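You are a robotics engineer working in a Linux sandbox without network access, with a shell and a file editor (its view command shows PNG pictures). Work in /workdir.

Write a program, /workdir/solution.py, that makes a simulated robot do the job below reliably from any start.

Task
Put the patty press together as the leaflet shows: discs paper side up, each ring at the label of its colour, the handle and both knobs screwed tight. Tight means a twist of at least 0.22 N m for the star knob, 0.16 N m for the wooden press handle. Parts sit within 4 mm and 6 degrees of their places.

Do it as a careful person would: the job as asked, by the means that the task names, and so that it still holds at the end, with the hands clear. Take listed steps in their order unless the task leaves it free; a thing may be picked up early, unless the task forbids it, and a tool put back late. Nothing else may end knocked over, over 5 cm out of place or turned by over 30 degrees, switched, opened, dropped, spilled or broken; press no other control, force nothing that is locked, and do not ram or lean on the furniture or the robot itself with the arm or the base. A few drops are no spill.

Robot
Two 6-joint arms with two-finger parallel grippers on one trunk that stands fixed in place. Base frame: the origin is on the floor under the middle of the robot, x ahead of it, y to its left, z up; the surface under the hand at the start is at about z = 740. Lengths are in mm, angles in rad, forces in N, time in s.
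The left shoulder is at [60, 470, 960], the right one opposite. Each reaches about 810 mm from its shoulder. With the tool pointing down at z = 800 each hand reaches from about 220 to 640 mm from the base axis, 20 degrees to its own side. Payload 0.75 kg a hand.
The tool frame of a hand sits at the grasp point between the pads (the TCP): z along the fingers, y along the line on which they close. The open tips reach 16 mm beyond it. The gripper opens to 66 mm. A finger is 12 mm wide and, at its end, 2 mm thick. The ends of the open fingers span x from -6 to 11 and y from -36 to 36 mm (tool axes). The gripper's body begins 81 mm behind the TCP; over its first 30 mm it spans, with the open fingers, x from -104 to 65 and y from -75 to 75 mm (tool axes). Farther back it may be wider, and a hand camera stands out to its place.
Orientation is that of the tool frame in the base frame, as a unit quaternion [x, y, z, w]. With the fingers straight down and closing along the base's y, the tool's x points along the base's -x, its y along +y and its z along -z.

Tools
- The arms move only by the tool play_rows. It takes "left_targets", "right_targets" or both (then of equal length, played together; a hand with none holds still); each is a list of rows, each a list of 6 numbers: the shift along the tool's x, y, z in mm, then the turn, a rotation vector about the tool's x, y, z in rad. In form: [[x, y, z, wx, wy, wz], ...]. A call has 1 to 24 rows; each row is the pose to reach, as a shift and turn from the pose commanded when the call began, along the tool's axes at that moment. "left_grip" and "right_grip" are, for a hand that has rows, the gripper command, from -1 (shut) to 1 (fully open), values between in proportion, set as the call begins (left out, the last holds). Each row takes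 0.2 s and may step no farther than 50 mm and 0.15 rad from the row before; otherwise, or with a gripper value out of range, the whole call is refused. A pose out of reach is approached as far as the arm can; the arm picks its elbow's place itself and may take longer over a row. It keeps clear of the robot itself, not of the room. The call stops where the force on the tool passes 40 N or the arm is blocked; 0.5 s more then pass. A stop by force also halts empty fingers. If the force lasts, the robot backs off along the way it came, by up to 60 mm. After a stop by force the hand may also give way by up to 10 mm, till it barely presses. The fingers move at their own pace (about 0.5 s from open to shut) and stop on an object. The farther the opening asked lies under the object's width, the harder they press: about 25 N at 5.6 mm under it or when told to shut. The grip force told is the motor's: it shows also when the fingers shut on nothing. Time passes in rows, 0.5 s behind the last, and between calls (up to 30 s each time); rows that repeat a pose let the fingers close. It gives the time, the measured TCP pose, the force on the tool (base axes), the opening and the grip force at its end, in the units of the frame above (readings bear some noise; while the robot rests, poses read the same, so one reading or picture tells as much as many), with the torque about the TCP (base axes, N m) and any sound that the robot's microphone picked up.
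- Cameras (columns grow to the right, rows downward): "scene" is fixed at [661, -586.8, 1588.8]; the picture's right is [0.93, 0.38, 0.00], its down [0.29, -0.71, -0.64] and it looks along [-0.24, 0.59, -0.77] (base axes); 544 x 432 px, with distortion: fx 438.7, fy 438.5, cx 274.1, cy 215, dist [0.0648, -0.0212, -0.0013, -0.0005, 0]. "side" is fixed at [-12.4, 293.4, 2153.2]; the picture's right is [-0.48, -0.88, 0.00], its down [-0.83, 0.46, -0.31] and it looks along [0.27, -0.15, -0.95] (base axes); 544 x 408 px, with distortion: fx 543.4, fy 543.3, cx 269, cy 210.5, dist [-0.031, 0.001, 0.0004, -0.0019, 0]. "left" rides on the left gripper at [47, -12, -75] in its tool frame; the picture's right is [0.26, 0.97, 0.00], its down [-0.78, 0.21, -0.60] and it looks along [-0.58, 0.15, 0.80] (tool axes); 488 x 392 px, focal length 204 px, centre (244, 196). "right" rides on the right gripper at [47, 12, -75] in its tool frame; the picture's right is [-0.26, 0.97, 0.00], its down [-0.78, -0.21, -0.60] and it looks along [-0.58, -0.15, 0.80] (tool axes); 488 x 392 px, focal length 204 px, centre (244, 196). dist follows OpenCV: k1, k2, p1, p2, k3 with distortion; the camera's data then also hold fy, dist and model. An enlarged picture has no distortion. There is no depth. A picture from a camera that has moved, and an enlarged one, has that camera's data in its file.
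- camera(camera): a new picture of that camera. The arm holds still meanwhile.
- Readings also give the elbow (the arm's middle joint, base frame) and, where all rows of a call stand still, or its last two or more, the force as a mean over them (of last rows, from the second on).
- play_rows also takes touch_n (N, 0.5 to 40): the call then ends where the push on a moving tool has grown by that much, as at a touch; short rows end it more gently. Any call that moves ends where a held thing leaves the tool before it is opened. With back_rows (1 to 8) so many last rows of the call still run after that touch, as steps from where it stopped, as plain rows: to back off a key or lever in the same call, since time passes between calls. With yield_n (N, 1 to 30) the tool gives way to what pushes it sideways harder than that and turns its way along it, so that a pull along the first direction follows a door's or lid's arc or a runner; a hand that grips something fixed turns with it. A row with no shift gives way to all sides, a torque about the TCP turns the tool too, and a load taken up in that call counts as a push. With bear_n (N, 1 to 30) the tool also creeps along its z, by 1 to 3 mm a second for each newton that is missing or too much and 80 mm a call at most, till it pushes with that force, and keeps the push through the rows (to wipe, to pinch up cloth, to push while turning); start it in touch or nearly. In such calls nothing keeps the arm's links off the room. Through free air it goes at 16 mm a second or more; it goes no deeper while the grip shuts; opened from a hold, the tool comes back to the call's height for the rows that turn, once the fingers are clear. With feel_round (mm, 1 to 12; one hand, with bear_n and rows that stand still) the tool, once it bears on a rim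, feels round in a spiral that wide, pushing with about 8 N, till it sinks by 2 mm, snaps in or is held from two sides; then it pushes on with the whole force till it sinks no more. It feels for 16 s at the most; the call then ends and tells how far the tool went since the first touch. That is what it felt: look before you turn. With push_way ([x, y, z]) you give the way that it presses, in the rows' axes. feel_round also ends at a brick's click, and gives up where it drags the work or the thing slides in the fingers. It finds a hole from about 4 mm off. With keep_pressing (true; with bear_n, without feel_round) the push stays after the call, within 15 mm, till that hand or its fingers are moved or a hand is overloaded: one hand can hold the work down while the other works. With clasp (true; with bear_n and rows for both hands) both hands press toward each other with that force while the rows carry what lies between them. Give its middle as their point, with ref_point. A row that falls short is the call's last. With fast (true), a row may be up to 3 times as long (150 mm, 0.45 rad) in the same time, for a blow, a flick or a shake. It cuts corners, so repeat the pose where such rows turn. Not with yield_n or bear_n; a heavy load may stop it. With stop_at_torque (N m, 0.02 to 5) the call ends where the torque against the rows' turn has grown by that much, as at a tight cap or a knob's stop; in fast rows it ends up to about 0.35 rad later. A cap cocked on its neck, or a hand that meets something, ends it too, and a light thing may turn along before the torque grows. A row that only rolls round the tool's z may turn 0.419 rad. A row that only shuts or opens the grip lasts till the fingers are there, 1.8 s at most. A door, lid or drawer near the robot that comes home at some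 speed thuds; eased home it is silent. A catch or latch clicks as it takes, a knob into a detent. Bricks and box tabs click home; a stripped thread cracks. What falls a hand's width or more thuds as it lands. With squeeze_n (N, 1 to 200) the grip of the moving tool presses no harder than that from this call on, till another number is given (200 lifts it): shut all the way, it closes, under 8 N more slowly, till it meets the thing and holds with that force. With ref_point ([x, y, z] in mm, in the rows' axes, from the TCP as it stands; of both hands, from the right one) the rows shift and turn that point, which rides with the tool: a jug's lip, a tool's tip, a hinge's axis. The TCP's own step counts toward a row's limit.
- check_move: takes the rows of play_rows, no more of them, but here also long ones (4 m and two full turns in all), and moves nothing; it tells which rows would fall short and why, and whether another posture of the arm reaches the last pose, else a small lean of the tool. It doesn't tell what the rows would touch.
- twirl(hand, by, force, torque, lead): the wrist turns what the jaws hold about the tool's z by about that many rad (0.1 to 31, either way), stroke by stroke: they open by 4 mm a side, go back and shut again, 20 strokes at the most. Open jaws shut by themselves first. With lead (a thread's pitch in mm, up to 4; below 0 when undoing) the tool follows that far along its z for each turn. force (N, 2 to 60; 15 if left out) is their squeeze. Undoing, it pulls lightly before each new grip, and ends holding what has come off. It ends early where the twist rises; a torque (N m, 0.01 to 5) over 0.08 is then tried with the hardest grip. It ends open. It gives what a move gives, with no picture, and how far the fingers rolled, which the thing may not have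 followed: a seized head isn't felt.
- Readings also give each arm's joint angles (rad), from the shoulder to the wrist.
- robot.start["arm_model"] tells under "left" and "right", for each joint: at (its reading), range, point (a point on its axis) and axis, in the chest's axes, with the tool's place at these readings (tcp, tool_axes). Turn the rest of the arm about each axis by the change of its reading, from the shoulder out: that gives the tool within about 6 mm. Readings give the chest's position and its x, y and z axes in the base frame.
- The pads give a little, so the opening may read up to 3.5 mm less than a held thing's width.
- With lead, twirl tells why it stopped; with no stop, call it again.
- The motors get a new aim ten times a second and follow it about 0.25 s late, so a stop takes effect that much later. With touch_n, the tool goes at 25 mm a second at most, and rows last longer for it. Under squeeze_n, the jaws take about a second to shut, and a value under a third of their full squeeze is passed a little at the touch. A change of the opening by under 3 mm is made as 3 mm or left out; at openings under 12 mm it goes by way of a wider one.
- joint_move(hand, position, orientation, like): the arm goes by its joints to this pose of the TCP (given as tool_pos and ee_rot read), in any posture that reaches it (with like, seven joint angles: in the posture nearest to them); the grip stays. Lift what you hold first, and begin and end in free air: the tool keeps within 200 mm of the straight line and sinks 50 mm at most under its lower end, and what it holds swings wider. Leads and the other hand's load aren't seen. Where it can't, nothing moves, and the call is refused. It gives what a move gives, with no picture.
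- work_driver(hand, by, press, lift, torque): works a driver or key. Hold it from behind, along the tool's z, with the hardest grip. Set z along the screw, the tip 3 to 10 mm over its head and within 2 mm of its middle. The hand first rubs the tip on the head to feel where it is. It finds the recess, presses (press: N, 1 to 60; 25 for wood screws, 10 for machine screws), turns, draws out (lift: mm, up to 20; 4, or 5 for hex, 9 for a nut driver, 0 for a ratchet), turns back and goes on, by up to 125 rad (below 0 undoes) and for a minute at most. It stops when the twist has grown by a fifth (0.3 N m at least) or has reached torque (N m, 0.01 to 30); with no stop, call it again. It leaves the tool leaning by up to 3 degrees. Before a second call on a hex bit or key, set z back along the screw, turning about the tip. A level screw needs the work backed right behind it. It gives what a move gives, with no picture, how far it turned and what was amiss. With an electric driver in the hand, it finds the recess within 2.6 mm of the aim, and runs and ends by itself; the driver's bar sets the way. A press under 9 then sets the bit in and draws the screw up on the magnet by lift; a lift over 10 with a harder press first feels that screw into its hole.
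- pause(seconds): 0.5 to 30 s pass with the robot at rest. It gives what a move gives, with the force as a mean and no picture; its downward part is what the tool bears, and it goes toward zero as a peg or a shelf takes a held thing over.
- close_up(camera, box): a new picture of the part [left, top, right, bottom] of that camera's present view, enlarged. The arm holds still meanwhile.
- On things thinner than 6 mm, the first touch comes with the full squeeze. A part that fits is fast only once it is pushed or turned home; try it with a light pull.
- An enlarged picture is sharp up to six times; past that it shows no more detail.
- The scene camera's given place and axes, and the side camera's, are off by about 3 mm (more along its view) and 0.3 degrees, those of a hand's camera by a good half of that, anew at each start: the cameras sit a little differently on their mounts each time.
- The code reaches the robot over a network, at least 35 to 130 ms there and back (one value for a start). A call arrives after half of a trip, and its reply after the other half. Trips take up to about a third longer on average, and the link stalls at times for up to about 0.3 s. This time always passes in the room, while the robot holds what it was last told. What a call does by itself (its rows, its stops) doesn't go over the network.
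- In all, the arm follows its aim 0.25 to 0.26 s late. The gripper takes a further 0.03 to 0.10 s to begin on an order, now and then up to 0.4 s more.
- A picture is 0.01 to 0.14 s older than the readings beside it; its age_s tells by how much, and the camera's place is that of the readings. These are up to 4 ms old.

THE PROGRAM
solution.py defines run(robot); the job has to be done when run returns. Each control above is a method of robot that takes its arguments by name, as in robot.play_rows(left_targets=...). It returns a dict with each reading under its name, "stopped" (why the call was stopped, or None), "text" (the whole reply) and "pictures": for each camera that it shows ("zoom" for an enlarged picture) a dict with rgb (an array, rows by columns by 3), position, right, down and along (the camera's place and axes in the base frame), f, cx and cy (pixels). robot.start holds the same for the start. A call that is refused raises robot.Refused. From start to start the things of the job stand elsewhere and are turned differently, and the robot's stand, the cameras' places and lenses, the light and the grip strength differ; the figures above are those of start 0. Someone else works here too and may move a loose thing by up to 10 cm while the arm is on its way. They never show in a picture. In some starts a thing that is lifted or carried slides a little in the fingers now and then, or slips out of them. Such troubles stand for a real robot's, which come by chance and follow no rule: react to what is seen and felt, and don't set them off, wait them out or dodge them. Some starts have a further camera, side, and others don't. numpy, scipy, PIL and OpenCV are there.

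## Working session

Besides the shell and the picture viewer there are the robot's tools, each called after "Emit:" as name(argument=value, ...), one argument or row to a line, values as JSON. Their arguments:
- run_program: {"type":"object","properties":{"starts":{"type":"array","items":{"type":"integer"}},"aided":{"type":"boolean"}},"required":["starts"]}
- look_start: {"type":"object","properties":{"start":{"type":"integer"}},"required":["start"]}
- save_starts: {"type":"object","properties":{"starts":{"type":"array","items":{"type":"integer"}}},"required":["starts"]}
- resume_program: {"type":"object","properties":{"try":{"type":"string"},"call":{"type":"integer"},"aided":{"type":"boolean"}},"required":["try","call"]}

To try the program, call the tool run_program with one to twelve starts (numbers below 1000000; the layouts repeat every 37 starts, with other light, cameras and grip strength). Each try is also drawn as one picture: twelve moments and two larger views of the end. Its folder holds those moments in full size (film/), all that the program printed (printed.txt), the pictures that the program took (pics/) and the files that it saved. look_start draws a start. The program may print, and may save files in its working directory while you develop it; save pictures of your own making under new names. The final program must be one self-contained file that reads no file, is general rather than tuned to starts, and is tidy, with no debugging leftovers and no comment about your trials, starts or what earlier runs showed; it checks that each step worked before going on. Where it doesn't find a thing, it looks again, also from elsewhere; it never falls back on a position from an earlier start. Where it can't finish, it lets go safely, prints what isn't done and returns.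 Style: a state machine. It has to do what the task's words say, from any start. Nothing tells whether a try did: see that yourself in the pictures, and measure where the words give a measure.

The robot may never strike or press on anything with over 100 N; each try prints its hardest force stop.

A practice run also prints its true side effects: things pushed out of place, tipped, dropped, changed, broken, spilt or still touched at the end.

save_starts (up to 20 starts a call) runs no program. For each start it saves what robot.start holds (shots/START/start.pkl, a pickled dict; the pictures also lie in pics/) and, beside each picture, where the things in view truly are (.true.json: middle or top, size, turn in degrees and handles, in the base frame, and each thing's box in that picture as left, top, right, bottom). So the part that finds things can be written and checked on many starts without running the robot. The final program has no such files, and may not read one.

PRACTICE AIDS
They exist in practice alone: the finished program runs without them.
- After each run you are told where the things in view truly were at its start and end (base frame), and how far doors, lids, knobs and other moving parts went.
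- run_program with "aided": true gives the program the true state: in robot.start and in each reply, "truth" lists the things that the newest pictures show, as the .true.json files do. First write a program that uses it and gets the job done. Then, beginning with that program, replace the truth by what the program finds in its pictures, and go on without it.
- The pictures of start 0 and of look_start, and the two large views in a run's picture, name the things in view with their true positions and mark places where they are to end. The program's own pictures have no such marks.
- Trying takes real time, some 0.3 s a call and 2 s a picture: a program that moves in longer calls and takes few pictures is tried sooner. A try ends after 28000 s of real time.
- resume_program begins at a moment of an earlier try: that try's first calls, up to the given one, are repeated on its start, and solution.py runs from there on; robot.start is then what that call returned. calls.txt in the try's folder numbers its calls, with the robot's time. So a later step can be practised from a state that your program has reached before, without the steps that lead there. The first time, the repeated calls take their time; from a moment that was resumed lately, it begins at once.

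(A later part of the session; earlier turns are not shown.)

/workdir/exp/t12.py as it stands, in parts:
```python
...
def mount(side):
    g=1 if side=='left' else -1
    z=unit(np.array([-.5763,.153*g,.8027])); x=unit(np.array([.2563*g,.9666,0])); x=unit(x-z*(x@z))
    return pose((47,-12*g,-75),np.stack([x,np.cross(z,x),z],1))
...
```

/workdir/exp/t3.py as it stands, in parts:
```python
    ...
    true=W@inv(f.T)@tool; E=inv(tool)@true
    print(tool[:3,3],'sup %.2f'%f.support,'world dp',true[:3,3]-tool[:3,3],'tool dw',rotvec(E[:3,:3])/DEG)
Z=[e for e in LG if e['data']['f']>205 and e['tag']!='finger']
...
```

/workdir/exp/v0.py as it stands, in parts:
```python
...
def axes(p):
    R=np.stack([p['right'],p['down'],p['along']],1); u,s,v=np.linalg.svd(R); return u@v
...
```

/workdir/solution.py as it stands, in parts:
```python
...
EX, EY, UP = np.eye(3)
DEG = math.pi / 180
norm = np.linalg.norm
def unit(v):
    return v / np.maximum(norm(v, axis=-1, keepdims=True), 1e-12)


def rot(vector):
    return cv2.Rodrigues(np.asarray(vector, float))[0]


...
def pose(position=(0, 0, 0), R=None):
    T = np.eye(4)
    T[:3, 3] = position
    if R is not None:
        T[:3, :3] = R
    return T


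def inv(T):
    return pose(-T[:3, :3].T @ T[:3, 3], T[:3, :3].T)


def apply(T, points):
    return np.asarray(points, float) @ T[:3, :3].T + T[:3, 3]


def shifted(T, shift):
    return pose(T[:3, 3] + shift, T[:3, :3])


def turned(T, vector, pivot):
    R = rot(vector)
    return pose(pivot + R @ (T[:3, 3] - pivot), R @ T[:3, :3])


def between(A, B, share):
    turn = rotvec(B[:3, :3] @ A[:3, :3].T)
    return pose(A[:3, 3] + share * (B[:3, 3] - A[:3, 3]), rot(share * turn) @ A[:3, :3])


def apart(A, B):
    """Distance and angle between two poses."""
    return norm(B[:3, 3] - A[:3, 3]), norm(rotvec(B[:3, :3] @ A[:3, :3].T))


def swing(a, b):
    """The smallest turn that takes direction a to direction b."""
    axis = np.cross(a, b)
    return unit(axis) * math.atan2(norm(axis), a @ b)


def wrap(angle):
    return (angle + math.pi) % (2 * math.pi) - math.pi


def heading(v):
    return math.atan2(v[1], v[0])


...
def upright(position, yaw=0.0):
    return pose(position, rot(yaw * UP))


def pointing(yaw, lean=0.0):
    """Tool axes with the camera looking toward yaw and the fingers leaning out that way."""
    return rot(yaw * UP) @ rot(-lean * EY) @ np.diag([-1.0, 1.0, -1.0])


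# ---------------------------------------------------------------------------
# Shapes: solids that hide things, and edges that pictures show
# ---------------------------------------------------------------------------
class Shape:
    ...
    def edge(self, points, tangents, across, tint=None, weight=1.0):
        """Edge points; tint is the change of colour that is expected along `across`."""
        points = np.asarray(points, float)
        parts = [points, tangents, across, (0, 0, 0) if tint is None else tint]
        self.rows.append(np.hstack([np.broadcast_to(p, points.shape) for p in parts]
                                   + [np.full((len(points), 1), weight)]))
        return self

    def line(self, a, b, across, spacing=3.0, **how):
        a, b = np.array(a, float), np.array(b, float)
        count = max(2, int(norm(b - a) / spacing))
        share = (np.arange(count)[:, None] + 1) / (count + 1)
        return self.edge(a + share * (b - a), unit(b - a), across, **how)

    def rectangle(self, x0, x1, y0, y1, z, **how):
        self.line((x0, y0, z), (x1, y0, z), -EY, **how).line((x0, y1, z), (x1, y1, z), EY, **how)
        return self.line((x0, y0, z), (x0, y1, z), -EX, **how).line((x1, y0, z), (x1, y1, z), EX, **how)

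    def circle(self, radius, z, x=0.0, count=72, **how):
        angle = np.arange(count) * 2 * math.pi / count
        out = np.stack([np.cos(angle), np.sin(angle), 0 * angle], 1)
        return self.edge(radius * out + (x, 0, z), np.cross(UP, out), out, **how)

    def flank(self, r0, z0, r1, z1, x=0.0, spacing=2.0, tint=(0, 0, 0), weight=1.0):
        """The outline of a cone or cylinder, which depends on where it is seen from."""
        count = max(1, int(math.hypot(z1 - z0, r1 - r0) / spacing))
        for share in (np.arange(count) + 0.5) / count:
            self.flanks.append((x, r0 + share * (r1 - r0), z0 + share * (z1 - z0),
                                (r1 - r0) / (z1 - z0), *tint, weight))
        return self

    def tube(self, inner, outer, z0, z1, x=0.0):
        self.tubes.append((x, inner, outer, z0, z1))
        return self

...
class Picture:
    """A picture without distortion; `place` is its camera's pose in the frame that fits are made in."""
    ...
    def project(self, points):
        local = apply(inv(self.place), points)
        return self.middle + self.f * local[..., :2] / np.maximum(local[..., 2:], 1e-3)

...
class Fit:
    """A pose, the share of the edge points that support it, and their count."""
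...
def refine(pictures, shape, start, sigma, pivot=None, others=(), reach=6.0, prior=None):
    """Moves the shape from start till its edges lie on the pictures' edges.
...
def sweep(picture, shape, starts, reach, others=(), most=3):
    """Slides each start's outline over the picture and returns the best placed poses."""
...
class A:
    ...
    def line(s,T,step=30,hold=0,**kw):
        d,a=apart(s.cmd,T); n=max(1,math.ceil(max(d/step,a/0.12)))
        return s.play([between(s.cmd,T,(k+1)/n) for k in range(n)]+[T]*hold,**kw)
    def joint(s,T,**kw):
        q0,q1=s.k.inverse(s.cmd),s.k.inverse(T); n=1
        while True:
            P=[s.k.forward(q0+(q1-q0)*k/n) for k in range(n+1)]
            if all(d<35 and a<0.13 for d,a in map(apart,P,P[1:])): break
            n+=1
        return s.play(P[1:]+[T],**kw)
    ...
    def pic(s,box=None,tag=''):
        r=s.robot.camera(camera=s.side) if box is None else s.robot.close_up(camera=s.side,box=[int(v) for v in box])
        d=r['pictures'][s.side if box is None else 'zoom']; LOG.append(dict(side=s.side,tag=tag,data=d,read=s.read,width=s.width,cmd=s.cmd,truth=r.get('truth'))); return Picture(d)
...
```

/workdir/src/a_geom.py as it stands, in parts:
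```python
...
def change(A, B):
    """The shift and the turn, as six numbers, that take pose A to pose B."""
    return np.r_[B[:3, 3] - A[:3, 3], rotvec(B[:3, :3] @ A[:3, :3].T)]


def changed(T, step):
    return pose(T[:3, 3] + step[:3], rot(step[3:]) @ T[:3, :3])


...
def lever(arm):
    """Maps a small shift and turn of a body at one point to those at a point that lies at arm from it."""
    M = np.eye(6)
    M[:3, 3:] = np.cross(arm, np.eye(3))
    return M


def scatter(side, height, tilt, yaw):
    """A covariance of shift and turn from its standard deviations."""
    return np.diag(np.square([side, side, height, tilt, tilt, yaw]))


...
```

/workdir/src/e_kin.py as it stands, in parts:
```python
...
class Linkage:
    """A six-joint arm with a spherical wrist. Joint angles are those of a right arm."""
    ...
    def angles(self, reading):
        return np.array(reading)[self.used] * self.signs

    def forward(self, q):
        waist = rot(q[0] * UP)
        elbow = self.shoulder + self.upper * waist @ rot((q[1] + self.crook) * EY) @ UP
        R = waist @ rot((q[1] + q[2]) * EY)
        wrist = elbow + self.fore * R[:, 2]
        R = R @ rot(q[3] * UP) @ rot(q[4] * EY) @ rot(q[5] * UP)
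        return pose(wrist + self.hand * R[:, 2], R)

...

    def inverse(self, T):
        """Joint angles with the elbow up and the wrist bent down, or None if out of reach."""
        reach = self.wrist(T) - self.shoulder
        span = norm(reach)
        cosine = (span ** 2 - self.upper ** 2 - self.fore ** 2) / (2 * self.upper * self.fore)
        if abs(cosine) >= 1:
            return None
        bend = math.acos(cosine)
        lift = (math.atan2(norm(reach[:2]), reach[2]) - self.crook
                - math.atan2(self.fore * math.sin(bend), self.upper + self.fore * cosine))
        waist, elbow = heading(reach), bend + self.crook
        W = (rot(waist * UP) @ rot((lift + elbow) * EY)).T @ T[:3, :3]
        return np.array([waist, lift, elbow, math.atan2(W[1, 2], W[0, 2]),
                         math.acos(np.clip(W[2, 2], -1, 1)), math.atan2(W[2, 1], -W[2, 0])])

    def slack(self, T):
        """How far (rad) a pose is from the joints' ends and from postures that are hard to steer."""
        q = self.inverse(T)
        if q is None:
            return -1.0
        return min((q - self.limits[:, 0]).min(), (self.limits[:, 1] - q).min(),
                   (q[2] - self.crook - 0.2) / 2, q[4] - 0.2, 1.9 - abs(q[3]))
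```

View /workdir/tmp/m.png

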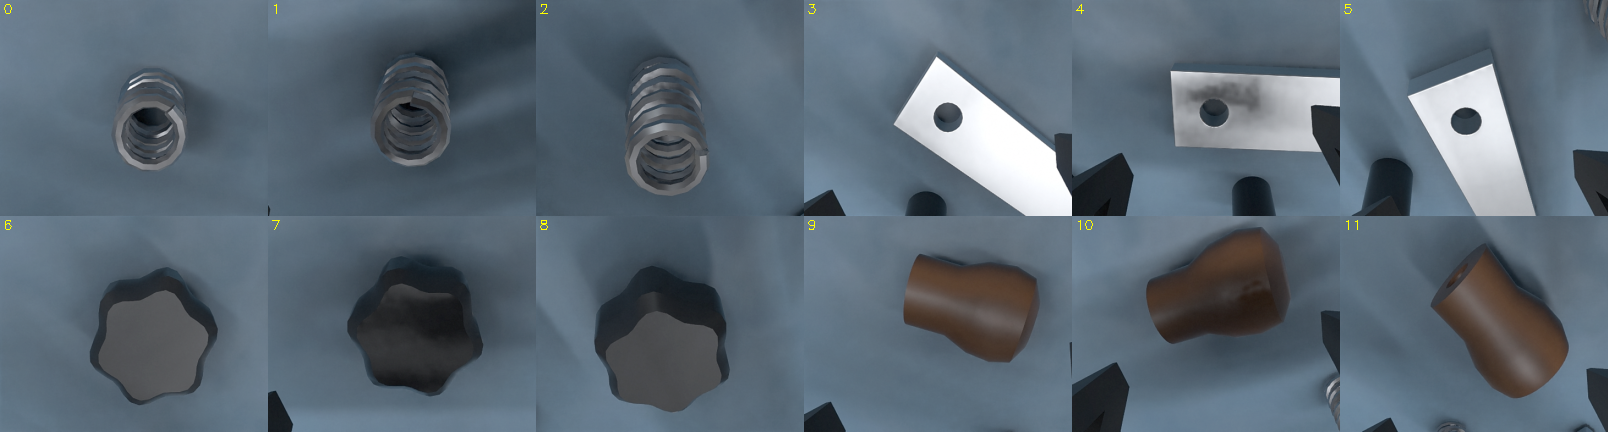

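```bash
cd /workdir && cat > src/d_parts.py <<'EOF'


# ---------------------------------------------------------------------------
# The parts and the gripper
# ---------------------------------------------------------------------------

TABLE = 740.0
PLATE, PIN_X, POST_X, POST_TOP = 12.0, 78.0, 137.0, 102.0
TINTS = {"red": unit(np.array([2.0, -1, -1])), "yellow": unit(np.array([1.0, 0.4, -1.4])),
         "green": unit(np.array([-1.0, 1.4, -0.4]))}
LIGHTER = unit(np.ones(3))


def base_shape(x=159.2, y0=-55.0, y1=39.0, px=POST_X, pr=4.9, ph=100.5, sp=PIN_X, l0=-53.2, l1=-34.8, lw=28.0, pinr=3.6, pinh=4.6):
    """Its origin is on the plate at the middle pin; x runs from the red label to the green one."""
    shape = Shape().box((-x, y0, -PLATE), (x, y1, 0)).rectangle(-x, x, y0, y1, 0, spacing=4)
    for x, tint in zip((-sp, 0, sp), TINTS.values()):
        shape.rectangle(x - lw, x + lw, l0, l1, 0, tint=-tint, spacing=2.5)
        shape.tube(0, pinr, 0, pinh, x).circle(pinr - 1, pinh, x, 12, weight=0.4).circle(pinr, 0, x, 16, weight=0.4)
    for x in (-px, px):
        shape.tube(0, pr, 0, ph, x).flank(pr, 3, pr, ph - 12, x, spacing=3)
        shape.circle(pr, 0, x, 16, weight=0.5).circle(pr - 1, ph, x, 16, weight=0.5)
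    return shape


def disc_shape(R=25.0, H=9.0, paper=23.26, ch=1.3):
    return (Shape().tube(0, R, 0, H - ch).tube(0, R - ch, 0, H)
            .circle(paper, H).circle(R, H - ch).circle(R, 0).flank(R, 0, R, H - ch))


def ring_shape(R=29.5, H=26.0, r=26.0, m=27.0, ch=1.0):
    return (Shape().tube(r, R, ch, H - ch).tube(m, R, 0, H).flank(R, 0, R, H)
            .circle(R, H).circle(R, 0).circle(m, H).circle(r, H - ch).circle(r, ch))


def follower_shape(R=25.0, h=7.0, r=12.0, H=36.0, top=11.0, ch=1.0, foot=1.0, h2=8.0):
    return (Shape().tube(0, R, foot, h).tube(0, r, 0, H - ch).flank(r, h2, r, H - ch)
            .circle(R, h).circle(R, foot).circle(r, h2, count=36).circle(top, H, count=36).circle(r, H - ch, count=36))


def sleeve_shape(R=11.0, H=46.0, top=10.65, m=6.67, r=5.67, ch=1.1):
    return (Shape().tube(r, R, 0, H - ch).flank(R, 0, R, H).circle(R, 0, count=36)
            .circle(top, H, count=36).circle(m, H, count=36).circle(r, H - ch, count=36))


def spring_shape(R=9.2, H=29.0, r=6.6, F=9.0):
    return (Shape().tube(r, F, 0, H - 1).flank(F, 1, F, H - 1, weight=0.6)
            .circle(R, H - 0.5, count=36).circle(r, H - 0.5, count=36).circle(F, 1, count=36, weight=0.6))


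def knob_shape(R=17.6, a=1.4, top=14.8, ta=1.2, H=24.0, h1=20.8, h0=9.0, hub=8.0):
    """A lobe lies on its x axis."""
    shape = Shape().tube(0, R - a, h0, h1).tube(0, top - ta, h0, H).tube(0, hub, 0, h0)
    angle = np.arange(72)[:, None] * 5 * DEG
    out = np.hstack([np.cos(angle), np.sin(angle), 0 * angle])
    for mean, wave, z in ((top, ta, H), (R, a, h1), (R, a, h0)):
        radius = mean + wave * np.cos(6 * angle)
        shape.edge(radius * out + z * UP, unit(radius * np.cross(UP, out) - 6 * wave * np.sin(6 * angle) * out), out)
    return shape


def handle_shape(r0=13.2, r1=13.2, z1=16.4, r2=17.2, z2=26.4, r3=18.2, z3=36.6, r4=16.3, z4=44.7, r5=9.0, z5=49.0):
    """Its origin is at the narrow end, where the thread is."""
    profile = [(r0, 0), (r1, z1), (r2, z2), (r3, z3), (r4, z4), (r5, z5)]
    shape = Shape().circle(r0, 0, count=36).circle(r4, z4, count=36).circle(r5, z5, count=24)
    for low, high in zip(profile, profile[1:]):
        shape.flank(*low, *high, spacing=1.5)
        radii, heights = np.linspace(low, high, 4).T
        for k in range(3):
            shape.tube(0, radii[k:k + 2].min(), *heights[k:k + 2])
    return shape


def bar_shape(x=155.0, y=17.0, H=12.0, hx=POST_X, r=6.25, sr=4.0, sh=24.0):
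    shape = Shape().box((-x, -y, 0), (x, y, H)).rectangle(-x, x, -y, y, H).rectangle(-x, x, -y, y, 0, weight=0.5)
    shape.circle(r, H, -hx, 36).circle(r, H, hx, 36)
    return shape.tube(0, sr, H, sh).flank(sr, H, sr, sh - 1).circle(sr - 0.5, sh, count=16).circle(sr, H, count=16)


def fingertip_shape(width):
    """The edges by which the fingertips stand out in the hand's own camera."""
    shape = Shape()
    for sign in (1, -1):
        near, far, outer, far_root, near_root = (
            (x, sign * (width / 2 + y), z) for x, y, z in
            ((8.3, -0.07, 15.7), (-1.56, -0.07, 15.7), (8.3, 1.65, 15.7), (-11.9, 2.75, -14), (14.2, 14.8, -14)))
        shape.line(near, far, UP - sign * EY, 0.8, tint=LIGHTER).line(near, outer, UP, 0.6, tint=LIGHTER)
        shape.line(far, far_root, -EX - sign * EY, 1.5, tint=LIGHTER)
        shape.line(outer, near_root, EX + sign * EY, 1.5, tint=LIGHTER)
    return shape


def finger_hulls(width):
    """Corners of the convex pieces of both fingers, in tool axes."""
    blade = [(8.6, -0.3, 16), (8.6, 2, 16), (-1.9, -0.3, 16), (-1.9, 2, 16),
             (-25.5, 6.2, -55), (21, 6, -50), (21.5, 27, -45), (-21, 27, -45), (-25.5, 27, -55)]
    root = [(x, y, z) for y in (5, 27) for x, z in
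            ((20, -43), (26, -44), (30, -48), (31, -54), (26, -60), (26, -80), (-22, -80), (-22, -55))]
    return [(np.array(hull, float) + (0, width / 2, 0)) * (1, sign, 1) for hull in (blade, root) for sign in (1, -1)]


def camera_mount(side):
    sign = 1 if side == "left" else -1
    along = unit(np.array([-0.5763, 0.153 * sign, 0.8027]))
    right = unit(np.cross(along, UP) * np.sign(np.cross(along, UP)[1]))
    return pose((47, -12 * sign, -75), np.stack([right, np.cross(along, right), along], 1))
EOF
python3 - <<'EOF'
s=open('/workdir/src/e_kin.py').read()
s=s.replace('''    def inverse(self, T):
        """Joint angles with the elbow up and the wrist bent down, or None if out of reach."""''','''    def slopes(self, q):
        """Shift and turn of the tool per turn of each joint."""
        here = self.forward(q)
        return np.stack([change(here, self.forward(q + step)) for step in 1e-5 * np.eye(6)], 1) / 1e-5

    def inverse(self, T):
        """Joint angles with the elbow up and the wrist bent down; out of reach, the arm is straight."""''')
s=s.replace('''        cosine = (span ** 2 - self.upper ** 2 - self.fore ** 2) / (2 * self.upper * self.fore)
        if abs(cosine) >= 1:
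            return None
''','''        cosine = min(1.0, (span ** 2 - self.upper ** 2 - self.fore ** 2) / (2 * self.upper * self.fore))
''')
a=s.index('    def slack')
s=s[:a]+'''    def slack(self, q):
        """How far (rad) a posture is from the joints' ends and from postures that are hard to steer."""
        return min((q - self.limits[:, 0]).min(), (self.limits[:, 1] - q).min(),
                   (q[2] - self.crook - 0.2) / 2, q[4] - 0.2, 1.9 - abs(q[3]))
'''
open('/workdir/src/e_kin.py','w').write(s)
EOF
cat > src/f_hand.py <<'EOF'


# ---------------------------------------------------------------------------
# Calibration: a Kalman filter over both arms' errors and the place of the base
# ---------------------------------------------------------------------------

class Calibration:
    """Each arm has lasting joint offsets, offsets that change with its posture, and an offset of the tool."""

    LASTING = np.array([14, 8, 8, 35, 25, 50]) / 1000
    PASSING = np.array([1.5, 2.5, 2.5, 6, 6, 5]) / 1000
    TOOL = np.array([0.8, 0.8, 0.8, 0.004, 0.004, 0.004])
    FLOOR = scatter(0.12, 0.12, 0.0008, 0.0008)
    ARMS = {"left": slice(0, 18), "right": slice(18, 36)}
    BASE = slice(36, 39)

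    def __init__(self):
        arm = np.r_[self.LASTING, self.PASSING, self.TOOL]
        self.x, self.P = np.zeros(39), np.diag(np.r_[arm, arm, 0, 0, 0] ** 2)

    def offsets(self, side):
        lasting, passing, tool = self.x[self.ARMS[side]].reshape(3, 6)
        return lasting + passing, changed(np.eye(4), tool)

    def travel(self, side, angle):
        """Forgets what holds only near a posture, as the joints turn by angle."""
        keep, renew = np.ones(39), np.zeros(39)
        rows = np.arange(39)[self.ARMS[side]][6:12]
        keep[rows] = math.exp(-angle / 0.8 - 0.01)
        renew[rows] = (1 - keep[rows] ** 2) * self.PASSING ** 2
        self.x, self.P = keep * self.x, self.P * np.outer(keep, keep) + np.diag(renew)

    @property
    def base(self):
        x, y, yaw = self.x[self.BASE]
        return upright((x, y, TABLE + PLATE), yaw)

    def put_base(self, T, side, yaw):
        self.x[self.BASE] = T[0, 3], T[1, 3], heading(T[:, 0])
        self.P[self.BASE], self.P[:, self.BASE] = 0, 0
        self.loosen_base(side, yaw)

    def loosen_base(self, side, yaw):
        self.P[self.BASE, self.BASE] += np.diag(np.square([side, side, yaw]))

    def slopes(self, hand, T, on_base):
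        """How the pose at which a hand's camera finds a thing changes with the state."""
        H = np.zeros((6, 39))
        joints = hand.link.slopes(hand.q + self.offsets(hand.side)[0])
        tool = np.kron(np.eye(2), hand.T[:3, :3])
        H[:, self.ARMS[hand.side]] = -lever(T[:3, 3] - hand.T[:3, 3]) @ np.hstack([joints, joints, tool])
        if on_base:
            H[:, self.BASE] = lever(T[:3, 3] - self.base[:3, 3])[:, [0, 1, 5]]
        return H

    def expect(self, hand, T, own, on_base=False):
        """Where the camera should find a thing at T whose own pose has the covariance own."""
        H = self.slopes(hand, T, on_base)
        return Fit(T, H @ self.P @ H.T + own + self.FLOOR)

    def learn(self, hand, prior, fit, on_base=False):
        """Takes in a fit that was made from an expected pose; returns the thing's pose in the room."""
        seen = inv(hand.T) @ fit.T
        gain = self.P @ self.slopes(hand, prior.T, on_base).T @ np.linalg.inv(prior.spread)
        self.x = self.x + gain @ change(prior.T, fit.T)
        kept = np.linalg.inv(np.linalg.inv(prior.spread) + np.linalg.inv(
            np.linalg.inv(np.linalg.inv(fit.spread) - np.linalg.inv(prior.spread) * 0.999) + self.FLOOR))
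        self.P = self.P - gain @ (prior.spread - kept) @ gain.T
        return hand.T @ seen


# ---------------------------------------------------------------------------
# A hand with its camera
# ---------------------------------------------------------------------------

OPEN = 66.0


class Hand:
    """Moves by joint angles, ahead of the goal by what friction holds each joint back."""

    LAG = np.array([[-3.2, 3.2], [-21, 6], [-8, 10], [-3.5, 3], [-7, 3], [-2, 5]]) / 1000

    def __init__(self, robot, side, calibration):
        self.robot, self.side, self.calibration = robot, side, calibration
        self.link = Linkage(robot.start, side)
        self.mount = camera_mount(side)
        self.q = self.link.angles(robot.start[side + "_joint angles"])
        self.take(robot.start)
        self.command, self.goal, self.lag = self.q.copy(), self.q.copy(), np.zeros(6)

    def take(self, reply):
        read = pose(reply[self.side + "_tool_pos"], Rotation.from_quat(reply[self.side + "_ee_rot"]).as_matrix())
        before, self.q = self.q, self.link.inverse(read)
        self.calibration.travel(self.side, norm(self.q - before))
        self.width, self.squeeze = reply[self.side + "_gripper_width"], reply[self.side + "_grasp_force"]
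        self.force, self.torque = (np.array(reply[self.side + key]) for key in ("_ft_force", "_wrist_torque"))
        self.reply, self.stopped = reply, reply.get("stopped")
        if self.stopped:
            self.command, self.goal, self.lag = self.q.copy(), self.q.copy(), np.zeros(6)

    def pose_at(self, q):
        offsets, tool = self.calibration.offsets(self.side)
        return self.link.forward(q + offsets) @ tool

    def angles_for(self, T):
        offsets, tool = self.calibration.offsets(self.side)
        return self.link.inverse(T @ inv(tool)) - offsets

    @property
    def T(self):
        """The true pose of the tool, as far as it is known."""
        return self.pose_at(self.q)

    def send(self, commands, width=None, **options):
        """Plays commanded joint angles as rows; False if the call was stopped."""
        if width is not None:
            options[self.side + "_grip"] = float(np.clip(2 * width / OPEN - 1, -1, 1))
        for first in range(0, len(commands), 24):
            back = inv(self.link.forward(self.command))
            rows = [change(np.eye(4), back @ self.link.forward(q)).tolist() for q in commands[first:first + 24]]
            reply = self.robot.play_rows(**{self.side + "_targets": rows}, **options)
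            self.command = commands[first:first + 24][-1]
            self.take(reply)
            if self.stopped:
                return False
        return True

    def follow(self, postures, **options):
        commands = []
        for q in postures:
            step = q - self.goal
            self.lag = np.where(step > 3e-4, self.LAG[:, 1], np.where(step < -3e-4, self.LAG[:, 0], self.lag))
            self.goal = q
            commands.append(q + self.lag)
        return self.send(commands + commands[-1:], **options)

    def glide(self, T, step=25.0, **options):
        """Goes along a straight line."""
        start = self.pose_at(self.goal)
        distance, angle = apart(start, T)
        count = max(1, math.ceil(max(distance / step, angle / 0.08)))
        return self.follow([self.angles_for(between(start, T, (k + 1) / count)) for k in range(count)], **options)

    def sweep_to(self, T, **options):
        """Goes by turning each joint evenly."""
        end, count = self.angles_for(T), 1
        while True:
            postures = np.linspace(self.goal, end, count + 1)
            poses = [self.link.forward(q) for q in postures]
            if all(d < 28 and a < 0.09 for d, a in map(apart, poses, poses[1:])):
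                return self.follow(postures[1:], **options)
            count += 1 + count // 4

    def trim(self, point, target, tolerance=0.3, most=6):
        """Brings a point (tool axes) over target with the wrist alone; returns what is still missing."""
        for attempt in range(most + 1):
            here = apply(self.T, point)
            miss = (target - here)[:2]
            if norm(miss) < tolerance or attempt == most:
                return norm(miss)
            slopes = (lever(here - self.T[:3, 3]) @ self.link.slopes(self.q))[:2, 3:5]
            step = np.r_[0, 0, 0, np.linalg.solve(slopes, miss), 0]
            behind = self.command - self.q
            slack = np.where(step > 0, np.maximum(0.4 * self.LAG[:, 1] - behind, 0),
                             np.minimum(0.4 * self.LAG[:, 0] - behind, 0))
            step += np.where(np.abs(step) > 1e-3, slack, 0)
            self.lag = self.lag + step
            self.send([self.command + step] * 2)

    def grip(self, width, **options):
        return self.send([self.command] * 3, width, **options)

    def picture(self, data):
        """A picture of this hand's camera, placed in tool axes and with the fingers masked."""
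        picture = Picture(data, self.mount)
        for hull in finger_hulls(self.width):
            corners = np.clip(picture.project(hull), -8000, 8000).astype(np.int32)
            cv2.fillConvexPoly(picture.covered, cv2.convexHull(corners), 1)
        return picture

    def look(self):
        return self.picture(self.robot.camera(camera=self.side)["pictures"][self.side])

    def look_at(self, points):
        """An enlarged picture round points (tool axes)."""
        local = apply(inv(self.mount), points)
        pixels = (244, 196) + 204.1 * local[:, :2] / np.maximum(local[:, 2:], 10)
        low, high = np.clip(pixels.min(0) - 6, 0, (488, 392)), np.clip(pixels.max(0) + 6, 0, (488, 392))
        half = np.array([244, 196]) * np.clip(((high - low) / (488, 392)).max(), 0.18, 1)
        middle = np.clip((low + high) / 2, half, (488, 392) - half)
        box = [int(v) for v in np.r_[middle - half, middle + half]]
        return self.picture(self.robot.close_up(camera=self.side, box=box)["pictures"]["zoom"])

    def placed(self, pictures):
        """Puts pictures that were taken at this pose into the room."""
        for picture in pictures:
            picture.place = self.T @ self.mount
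        return pictures

    def find_mount(self):
        """Measures where the camera sits, from the open fingertips; False if they aren't made out."""
        shape = fingertip_shape(self.width)
        picture = self.look_at([(x, y, z) for x in (-14, 16) for y in (-48, 48) for z in (0, 16)])
        picture.covered[:] = 0
        prior = Fit(np.eye(4), scatter(1.6, 1.6, 0.003, 0.003))
        fit = max((refine([picture], shape, prior, T, reach=8) for T in sweep(picture, shape, [prior.T], 18)),
                  key=lambda f: f.support, default=prior)
        if fit.support > 0.7:
            self.mount = inv(fit.T) @ self.mount
        return fit.support > 0.7
EOF
cat > exp/lib2.py <<'EOF'


import pickle,time
np.set_printoptions(precision=2, suppress=True, linewidth=200)
LOG=[];MOVES=[]
class Spy:
    def __init__(s,robot): s.robot=robot; s.start=robot.start; s.Refused=robot.Refused; s.truth=robot.start.get('truth'); s.hands={}; s.tag=''
    def __getattr__(s,name):
        f=getattr(s.robot,name)
        def call(**kw):
            r=f(**kw)
            if name in('camera','close_up'):
                s.truth=r.get('truth'); h=s.hands.get(kw['camera'])
                LOG.append(dict(tag=s.tag,cam=kw['camera'],data=list(r['pictures'].values())[0],truth=s.truth,**(dict(T=h.T,q=h.q,mount=h.mount,width=h.width,base=h.calibration.base) if h else {})))
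            elif r.get('stopped'): print('STOP',name,r['stopped'])
            return r
        return call
_send=Hand.send
def send(s,commands,width=None,**o):
    c0,q0=s.command,s.q; r=_send(s,commands,width,**o); MOVES.append(dict(side=s.side,c0=c0,q0=q0,commands=np.array(commands),q=s.q,F=s.force,M=s.torque,tag=s.robot.tag,ok=r,width=s.width)); return r
Hand.send=send
def save(): pickle.dump(LOG,open('log.pkl','wb')); pickle.dump(MOVES,open('moves.pkl','wb'))
SH=dict(base=base_shape(),disc=disc_shape(),ring=ring_shape(),follower=follower_shape(),sleeve=sleeve_shape(),spring=spring_shape(),knob=knob_shape(),handle=handle_shape(),bar=bar_shape())
def setup(robot):
    robot=Spy(robot); cal=Calibration(); L,R=Hand(robot,'left',cal),Hand(robot,'right',cal); robot.hands=dict(left=L,right=R)
    b=[t for t in robot.truth if 'base' in t['name']][0]
    cal.put_base(upright(b['centre'],b['yaw']*DEG)@pose((0,8,0)),1,.01)
    return robot,cal,L,R
def radial(h,p): return heading(np.array(p,float)-h.link.shoulder)
def park(h): h.glide(shifted(h.T,max(0,950-h.T[2,3])*UP)); h.sweep_to(pose((300,380 if h.side=='left' else -380,1000),pointing(0)))
def search(pics,S,prior,others=(),starts=None,reach=20):
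    c=sweep(pics[0],S,starts or [prior.T],reach*pics[0].f/204,others)
    return max([refine(pics,S,prior,T,others,reach=8) for T in c]+[refine(pics,S,prior,None,others)],key=lambda f:f.count)
def see_base(h,others=(),first=False,pics=None):
    cal=h.calibration; pics=h.placed(pics or [h.look()]); prior=cal.expect(h,cal.base,scatter(.01,.2,.001,.0001),True); eye=pics[0].place
    if first: f=search(pics,SH['base'],prior,others,[turned(prior.T,a*DEG*eye[:3,2],eye[:3,3]) for a in (-5,-2.5,0,2.5,5)],28)
    else: f=refine(pics,SH['base'],prior,None,others)
    if f.support>.45: cal.learn(h,prior,f,True)
    print('   base sup %.2f n %d'%(f.support,f.count),'innov',change(prior.T,f.T)*[1,1,1,57,57,57]); return f
def calibrate(h):
    c=h.calibration.base[:3,3]; g=1 if h.side=='left' else -1
    for k,(d,dy,lean) in enumerate((((-90,110,170),0,5),((-140,60,150),.5,20),((-30,130,160),-.5,10))):
        p=c+np.array(d)*(1,g,1); h.sweep_to(pose(p,pointing(radial(h,c)+dy*g,lean*DEG)))
        if k==0: print('mount',h.find_mount(),h.mount[:3,3])
        see_base(h,first=k<2)
def around(T,r,H): return apply(T,[(x,y,z) for x in(-r,r) for y in(-r,r) for z in(0,H)])
def see_part(h,kind,T,r,H,side=4,starts=None,own=None):
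    pics=h.placed([h.look_at(around(inv(h.T)@T,r+2*side,H))]); cal=h.calibration
    prior=cal.expect(h,T,scatter(side,.5,.004,.3) if own is None else own); f=search(pics,SH[kind],prior,(),starts,12)
    W=cal.learn(h,prior,f); print('   see',kind,'sup %.2f'%f.support,W[:3,3],'was',T[:3,3]); return W
def truth_of(robot,name,near):
    c=[t for t in robot.truth if name in t['name']]
    return min(c,key=lambda t:norm(np.array(t['centre'])-near)) if c else None
def show(h,tag=''): print(tag,'T',h.T[:3,3],'F',h.force,'M',h.torque,'w',h.width,h.squeeze)
def tell(robot,name,near):
    t=truth_of(robot,name,near); print('   truth',t and (t['centre'],t['foot_top_z'],t['tilt'],t['yaw']))
EOF
cat > mkexp <<'EOF'
#!/bin/bash
cd /workdir; cat src/[a-f]_*.py exp/lib2.py "$@" > solution.py
EOF
cat > exp/e5.py <<'EOF'
def pick(h,kind,p,r,H,tip,opening=66,yaw=None,lean=0,squeeze=200):
    robot=h.robot; robot.tag='pick '+kind
    T=upright((p[0],p[1],740)); yaw=radial(h,p) if yaw is None else yaw; R=pointing(yaw,lean); pad=np.array([3,0,12.])
    G=lambda T,up:pose(T[:3,3]+(tip+4+up)*UP-R@pad,R)
    h.glide(shifted(h.T,max(0,900-h.T[2,3])*UP)); h.sweep_to(G(T,150),width=opening); h.glide(G(T,H+12-tip))
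    T=see_part(h,kind,T,r,H,starts=[T@upright((0,0,0),a*DEG) for a in range(0,60,10)] if kind=='knob' else None); tell(robot,kind,p)
    if kind=='knob':
        k=heading(T[:,0]); yaw+=wrap(6*(k-yaw))/6; R=pointing(yaw,lean)
    h.glide(G(T,H+4-tip),step=4); print('   trim',h.trim(pad,T[:3,3])); h.glide(G(T,0),step=5); print('   at',(h.T-G(T,0))[:3,3])
    h.grip(0,squeeze_n=squeeze); h.grip(0); show(h,'   gripped')
    held=inv(h.T)@T; h.glide(shifted(h.pose_at(h.goal),30*UP),step=10)
    return in_hand(h,kind,held,r,H)
def in_hand(h,kind,held,r,H):
    pic=h.look_at(around(held,r+3,H)); f=search([pic],SH[kind],Fit(held,scatter(1.5,1,.02,.05)),reach=5)
    print('   in hand sup %.2f'%f.support,f.T[:3,3],change(held,f.T)*[1,1,1,57,57,57],'est',(h.T@f.T)[:3,3]); tell(h.robot,kind,h.T[:3,3]); return f.T
def hover(h,kind,held,x,z,off=(0,0),yaw=None):
    cal=h.calibration; h.robot.tag='place '+kind
    tgt=lambda:apply(cal.base,(x,0,z))+(*off,0)
    yaw=radial(h,tgt()) if yaw is None else yaw
    R=h.T[:3,:3]; R=rot(swing((R@held[:3,:3])[:,2],UP))@R; R=rot(wrap(yaw-heading(R[:,1])+math.pi/2)*UP)@R
    G=lambda up:pose(tgt()+up*UP-R@held[:3,3],R)
    h.glide(shifted(h.T,max(0,930-h.T[2,3])*UP)); h.sweep_to(pose((*G(0)[:2,3],max(930,G(40)[2,3])),R)); h.glide(G(25))
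    see_base(h,[(SH[kind],h.T@held,1.5)]); h.glide(G(5),step=4); see_base(h,[(SH[kind],h.T@held,1.5)])
    print('   trim',h.trim(held[:3,3],tgt()),'est',(h.T@held)[:3,3],'tgt',tgt()); h.look(); tell(h.robot,kind,tgt())
def down(h,held,dz,n):
    for k in range(n):
        h.glide(shifted(h.pose_at(h.goal),-dz*UP),step=3); print('   down',apply(inv(h.calibration.base),(h.T@held)[:3,3]),'F',h.force)
def leave(h,kind,w=66):
    h.grip(w); h.glide(shifted(h.T,45*UP),step=10); h.look(); tell(h.robot,kind,h.T[:3,3])
def run(robot):
    robot,cal,L,R=setup(robot); T0=list(robot.truth)
    def where(n,k=0): return np.array([t for t in T0 if n in t['name']][k]['centre'])
    try:
        park(R); calibrate(L); print(cal.x*1000)
        held=pick(L,'disc',where('disc'),25,9,2); hover(L,'disc',held,-78,5); down(L,held,3,6); leave(L,'disc')
        held=pick(L,'ring',where('yellow'),29.5,26,12); hover(L,'ring',held,-78,9); down(L,held,4,6); leave(L,'ring')
        held=pick(L,'follower',where('follower'),25,36,20); hover(L,'follower',held,-78,26); down(L,held,5,6); leave(L,'follower',40)
        park(L); calibrate(R)
        held=pick(R,'knob',where('knob'),19,24,9); hover(R,'knob',held,137,102); down(R,held,3,6)
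        for k in range(3):
            r=robot.twirl(hand='right',by=6.28,lead=1.5); print(r['text']); R.take(r); R.look(); tell(robot,'knob',R.T[:3,3])
    finally: save()
EOF
./mkexp exp/e5.py && python3 -c "import solution"
```

```text
(no output)
```

Emit:
run_program(
  starts=[0],
  aided=true,
)

```text
start 0: the program ran to its end; ended at 285 s after 169 calls; force stops 0; side effects: press knob0 is still touched; picture: runs/008_start0/film.png
truly, at the start (base frame, mm): patty press base middle [478.0, -7.0, 797.0], turned -85.0 degrees; lifter disc middle [325.0, 203.0, 744.0], turned -91.0 degrees; red mould ring middle [529.0, 443.0, 753.0], turned 151.0 degrees; press follower middle [515.0, 260.0, 758.0], turned 180.0 degrees; lifter disc middle [315.0, 286.0, 744.0], turned 29.0 degrees; yellow mould ring middle [403.0, 228.0, 753.0], turned 83.0 degrees; press follower middle [648.0, 298.0, 758.0], turned -125.0 degrees; lifter disc middle [338.0, 406.0, 744.0], turned 63.0 degrees; green mould ring middle [529.0, 334.0, 753.0], turned -94.0 degrees; press follower middle [628.0, 393.0, 758.0], turned 13.0 degrees; press bar middle [329.0, 2.0, 752.0], turned -89.0 degrees; stop sleeve middle [382.0, -221.0, 763.0], turned -53.0 degrees; press spring middle [507.0, -224.0, 755.0], turned 157.0 degrees; stop sleeve middle [383.0, -112.0, 763.0], turned 24.0 degrees; press spring middle [274.0, -159.0, 755.0], turned 51.0 degrees; star knob middle [317.0, -226.0, 752.0], turned -45.0 degrees
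truly, at the end (base frame, mm): patty press base middle [478.0, -7.0, 797.0], turned -85.0 degrees; lifter disc middle [479.0, 71.0, 758.0], turned -86.0 degrees; red mould ring middle [529.0, 443.0, 753.0], turned 151.0 degrees; press follower middle [481.0, 70.0, 781.0], turned 161.0 degrees; lifter disc middle [315.0, 286.0, 744.0], turned 29.0 degrees; yellow mould ring middle [419.0, 299.0, 753.0], turned 85.0 degrees; press follower middle [648.0, 298.0, 758.0], turned -125.0 degrees; lifter disc middle [338.0, 406.0, 744.0], turned 63.0 degrees; green mould ring middle [529.0, 334.0, 753.0], turned -94.0 degrees; press follower middle [628.0, 393.0, 758.0], turned 13.0 degrees; press bar middle [329.0, 2.0, 752.0], turned -89.0 degrees; stop sleeve middle [382.0, -221.0, 763.0], turned -53.0 degrees; press spring middle [507.0, -224.0, 755.0], turned 157.0 degrees; stop sleeve middle [383.0, -112.0, 763.0], turned 24.0 degrees; press spring middle [274.0, -159.0, 755.0], turned 51.0 degrees; star knob middle [498.0, -143.0, 862.0], turned -175.0 degrees
gripper_width: 40.0
left_grasp_force: 0.0
left_joint angles: [0.353, -0.344, 0.0, 2.115, -0.003, 1.356, 0.307]
left_elbow: [18.1, 484.9, 1263.1]
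right_tool_pos: [495.3, -143.7, 877.1]
right_ee_rot: [0.938, 0.345, 0.0, -0.021]
right_ft_force: [-1.0, -0.9, -0.1]
right_wrist_torque: [-0.11, -0.2, 0.02]
right_gripper_width: 37.3
right_grasp_force: 14.9
right_joint angles: [0.628, 0.75, 0.0, 1.028, 0.042, 1.351, 3.056]
right_elbow: [261.1, -324.1, 1138.9]
chest position: [0.1, 0.1, 960.1]
chest axes: [[1.0, 0.0, 0.0], [0.0, 1.0, 0.0], [0.0, 0.0, 1.0]]
fingers rolled: 2.67
strokes: 5
stopped: the arm has no room for the strokes
   truth ([498.0, -143.0, 862.0], [850.0, 874.0], 0, -174.0)
STOP twirl the arm has no room for the strokes
clock: 258.3
left_tool_pos: [296.6, 383.9, 1003.1]
left_ee_rot: [0.023, 1.0, 0.0, 0.008]
left_ft_force: [0.1, -0.5, 0.1]
left_wrist_torque: [0.02, 0.01, 0.03]
left_gripper_width: 40.0
left_grasp_force: 0.0
left_joint angles: [0.353, -0.344, 0.0, 2.115, -0.003, 1.356, 0.307]
left_elbow: [17.9, 485.9, 1262.9]
right_tool_pos: [495.1, -144.0, 873.7]
right_ee_rot: [0.94, 0.34, 0.0, -0.027]
right_ft_force: [6.9, 4.9, 1.8]
right_wrist_torque: [-0.26, 0.18, 0.07]
right_gripper_width: 37.3
right_grasp_force: 14.5
right_joint angles: [0.623, 0.75, 0.0, 1.04, 0.052, 1.337, 3.06]
right_elbow: [261.2, -325.0, 1139.1]
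chest position: [0.1, 0.1, 960.1]
chest axes: [[1.0, 0.0, 0.0], [0.0, 1.0, 0.0], [0.0, 0.0, 1.0]]
fingers rolled: 0.052
strokes: 3
stopped: the arm has no room for the strokes
   truth ([498.0, -143.0, 862.0], [850.0, 874.0], 0, -174.0)
STOP twirl the arm has no room for the strokes
clock: 284.4
left_tool_pos: [296.6, 383.9, 1003.2]
left_ee_rot: [0.023, 1.0, 0.0, 0.008]
left_ft_force: [0.5, 0.8, -0.7]
left_wrist_torque: [0.0, 0.02, -0.02]
left_gripper_width: 40.0
left_grasp_force: 0.2
left_joint angles: [0.353, -0.344, 0.0, 2.115, -0.003, 1.356, 0.307]
left_elbow: [17.9, 485.9, 1262.9]
right_tool_pos: [495.5, -144.4, 870.6]
right_ee_rot: [0.908, 0.417, 0.003, -0.029]
right_ft_force: [-4.4, -3.7, -0.4]
right_wrist_torque: [0.06, -0.35, 0.11]
right_gripper_width: 35.9
right_grasp_force: 14.1
right_joint angles: [0.621, 0.749, 0.0, 1.054, 0.058, 1.321, 2.889]
right_elbow: [262.1, -326.1, 1138.9]
chest position: [0.1, 0.1, 960.1]
chest axes: [[1.0, 0.0, -0.0001], [0.0, 1.0, 0.0], [0.0001, 0.0, 1.0]]
fingers rolled: 0.052
strokes: 3
stopped: the arm has no room for the strokes
   truth ([498.0, -143.0, 862.0], [850.0, 874.0], 0, -175.0)
```

```bash
cd /workdir && grep -v "^left_\|^chest\|^right_e" runs/008_start0/printed.txt | head -110
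```

```text
mount True [ 49.36 -12.72 -77.89]
   base sup 0.98 n 446 innov [-2.89  1.01 -1.77  1.12 -0.64 -2.71]
   base sup 0.94 n 277 innov [ 0.    1.04  0.04  0.27 -0.26 -0.06]
   base sup 0.98 n 528 innov [ 0.24 -0.49  1.26 -0.07  0.07 -0.1 ]
[     5.98     -1.11      1.01    -20.84     -8.45    -33.85     -0.15      0.64      0.57     -0.12     -0.49     -0.66    -76.58   -162.04    100.7      -0.25      1.25     -0.22      0.
      0.        0.        0.        0.        0.        0.        0.        0.        0.        0.        0.        0.        0.        0.        0.        0.        0.   486036.83  -6386.62
  -1486.21]
   see disc sup 0.96 [325.43 204.67 740.05] was [325. 203. 740.]
   truth ([325.0, 203.0, 744.0], [740.0, 749.0], 0, -91.0)
   trim 0.3026606805096897
   at [-1.76  2.56 -0.49]
   gripped T [326.8  203.92 757.67] F [-3.6  1.7  3.4] M [-0.08 -0.24 -0.03] w 48.9 25.3
   in hand sup 0.99 [ 0.63 -0.02 17.39] [-0.83  0.44 -0.24  0.11  0.09  0.  ] est [329.14 201.42 773.79]
   truth ([328.0, 200.0, 778.0], [773.0, 783.0], 1, -91.0)
   base sup 0.99 n 213 innov [ 1.43  0.06  0.4   0.02 -0.02  0.01]
   base sup 1.00 n 189 innov [ 0.4   0.24  0.02 -0.01 -0.01 -0.04]
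   trim 2.61256358791846 est [478.    72.98 761.93] tgt [479.66  70.96 757.  ]
   truth ([478.0, 73.0, 767.0], [762.0, 772.0], 1, -89.0)
   down [-79.53   0.15   4.42] F [-1.3  0.7  3.2]
   down [-79.31  -0.66   1.62] F [-7.9  7.9  3. ]
   down [-79.31  -0.55   1.53] F [-10.5  10.1   5.1]
   down [-78.98  -0.16   1.53] F [-11.9  11.6   8.7]
   down [-78.15   0.58   1.53] F [-10.4   8.8  11.5]
   down [-78.05   0.68   1.23] F [-9.2  8.6 15. ]
   truth ([480.0, 71.0, 758.0], [754.0, 763.0], 0, -89.0)
   see ring sup 0.06 [408.96 231.29 740.02] was [403. 228. 740.]
   truth ([419.0, 299.0, 753.0], [740.0, 766.0], 0, 85.0)
   trim 0.27562159583651297
   at [-0.47  0.21  0.46]
   gripped T [410.58 229.69 767.2 ] F [ 1.7 -2.3  2.2] M [0.09 0.18 0.04] w 0.0 18.4
   in hand sup 0.12 [ 3.76  0.73 26.79] [ 1.5   0.23 -0.4  -0.    0.29 -0.01] est [409.65 231.58 772.52]
   truth ([419.0, 299.0, 753.0], [740.0, 766.0], 0, 85.0)
   base sup 0.97 n 331 innov [ 0.14 -0.09 -0.05 -0.07  0.05 -0.08]
   base sup 0.97 n 304 innov [ 0.32  0.02  0.42 -0.03  0.01  0.02]
   trim 0.33762606744202306 est [479.67  70.86 759.81] tgt [479.34  70.81 761.  ]
   truth ([419.0, 299.0, 753.0], [740.0, 766.0], 0, 85.0)
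   down [-79.98  -0.46   5.54] F [-15.1  14.3   1.2]
   down [-79.66  -0.43   3.83] F [-4.7  5.2  2.6]
   down [-79.49  -0.49  -1.55] F [-8.7  8.5  4. ]
   down [-79.22  -0.2   -1.67] F [-7.8  9.1  8.3]
   down [-79.28  -0.03  -1.76] F [-18.   18.5  14.2]
   down [-79.19   0.11  -1.76] F [ 1.  -0.5 18.6]
   truth ([419.0, 299.0, 753.0], [740.0, 766.0], 0, 85.0)
   see follower sup 0.61 [512.35 259.68 739.79] was [515. 260. 740.]
   truth ([515.0, 260.0, 758.0], [740.0, 776.0], 0, 180.0)
   trim 1.700914583726478
   at [-1.18 -1.19 -0.49]
   gripped T [513.77 257.43 774.3 ] F [-5.4  2.4  5.7] M [ 0.07 -0.34 -0.03] w 23.0 25.1
   in hand sup 0.72 [ 2.32  0.06 34.52] [-0.1  -1.4   0.02  0.26  1.31 -0.01] est [512.26 257.77 769.32]
   truth ([514.0, 258.0, 788.0], [769.0, 806.0], 1, 180.0)
   base sup 0.99 n 250 innov [-0.55 -0.02  1.29 -0.05  0.14 -0.04]
   base sup 1.00 n 235 innov [-0.26  0.54 -1.32  0.14  0.09 -0.02]
   trim 0.4403780150229708 est [479.46  71.23 775.55] tgt [479.49  70.79 778.  ]
   truth ([479.0, 72.0, 795.0], [777.0, 814.0], 1, 161.0)
   down [-78.91  -0.42  22.36] F [0.  1.1 2.1]
   down [-78.1    0.48  21.05] F [ 1.4 -1.5  3. ]
   down [-78.4    0.47  15.05] F [ 1.5 -1.7  2.9]
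   down [-78.76   0.09   9.45] F [ 4.6 -5.6  5.7]
   down [-77.68   1.05   9.25] F [ 4.5 -2.2  7.8]
   down [-76.63   2.48   9.05] F [ 4.3 -2.9 12.4]
   truth ([481.0, 70.0, 781.0], [763.0, 799.0], 0, 161.0)
mount True [ 48.07  13.22 -76.94]
   base sup 0.95 n 355 innov [-2.24  6.9   5.65  1.85  0.64 -0.54]
   base sup 0.98 n 314 innov [-0.82  0.4   1.06 -0.01 -0.17  0.28]
   base sup 0.98 n 528 innov [ 1.33 -0.05  0.08  0.13 -0.01  0.  ]
   see knob sup 0.79 [ 317.45 -225.47  739.65] was [ 317. -226.  740.]
   truth ([317.0, -226.0, 752.0], [740.0, 764.0], 0, -45.0)
   trim 1.858791672375763
   at [-0.96 -1.02  0.51]
   gripped T [ 320.86 -225.63  765.34] F [3.4 3.3 7.1] M [-0.37  0.32  0.13] w 32.1 24.6
   in hand sup 0.80 [ 3.34 -0.11 26.1 ] [ 0.04 -1.01  0.42 -0.25  0.07  0.  ] est [ 319.19 -225.06  770.41]
   truth ([319.0, -224.0, 783.0], [771.0, 795.0], 0, -46.0)
   base sup 1.00 n 332 innov [-0.1   0.01  1.04  0.22  0.05  0.1 ]
   base sup 1.00 n 302 innov [ 0.17  0.03 -0.18  0.03 -0.   -0.04]
   trim 2.1980281772680317 est [ 495.73 -145.23  854.27] tgt [ 497.61 -144.09  854.  ]
   truth ([497.0, -144.0, 868.0], [856.0, 881.0], 1, -23.0)
   down [137.82  -1.56 100.66] F [-5.  -3.4  2.1]
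   down [137.04  -0.3   96.84] F [6.6 6.  3.2]
   down [137.03  -0.15  96.73] F [7.8 5.2 6.8]
   down [136.93  -0.04  96.63] F [ 7.9  5.2 11.4]
   down [136.95   0.04  96.61] F [ 8.4  5.  14.3]
   down [136.87   0.22  96.49] F [ 5.2  4.  17.5]
STOP twirl the arm has no room for the strokes
clock: 234.3
right_tool_pos: [495.3, -143.7, 877.1]
right_ft_force: [-1.0, -0.9, -0.1]
right_wrist_torque: [-0.11, -0.2, 0.02]
right_gripper_width: 37.3
right_grasp_force: 14.9
right_joint angles: [0.628, 0.75, 0.0, 1.028, 0.042, 1.351, 3.056]
fingers rolled: 2.67
strokes: 5
stopped: the arm has no room for the strokes
   truth ([498.0, -143.0, 862.0], [850.0, 874.0], 0, -174.0)
STOP twirl the arm has no room for the strokes
clock: 258.3
right_tool_pos: [495.1, -144.0, 873.7]
right_ft_force: [6.9, 4.9, 1.8]
right_wrist_torque: [-0.26, 0.18, 0.07]
right_gripper_width: 37.3
right_grasp_force: 14.5
right_joint angles: [0.623, 0.75, 0.0, 1.04, 0.052, 1.337, 3.06]
fingers rolled: 0.052
strokes: 3
stopped: the arm has no room for the strokes
   truth ([498.0, -143.0, 862.0], [850.0, 874.0], 0, -174.0)
STOP twirl the arm has no room for the strokes
clock: 284.4
right_tool_pos: [495.5, -144.4, 870.6]
right_ft_force: [-4.4, -3.7, -0.4]
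```

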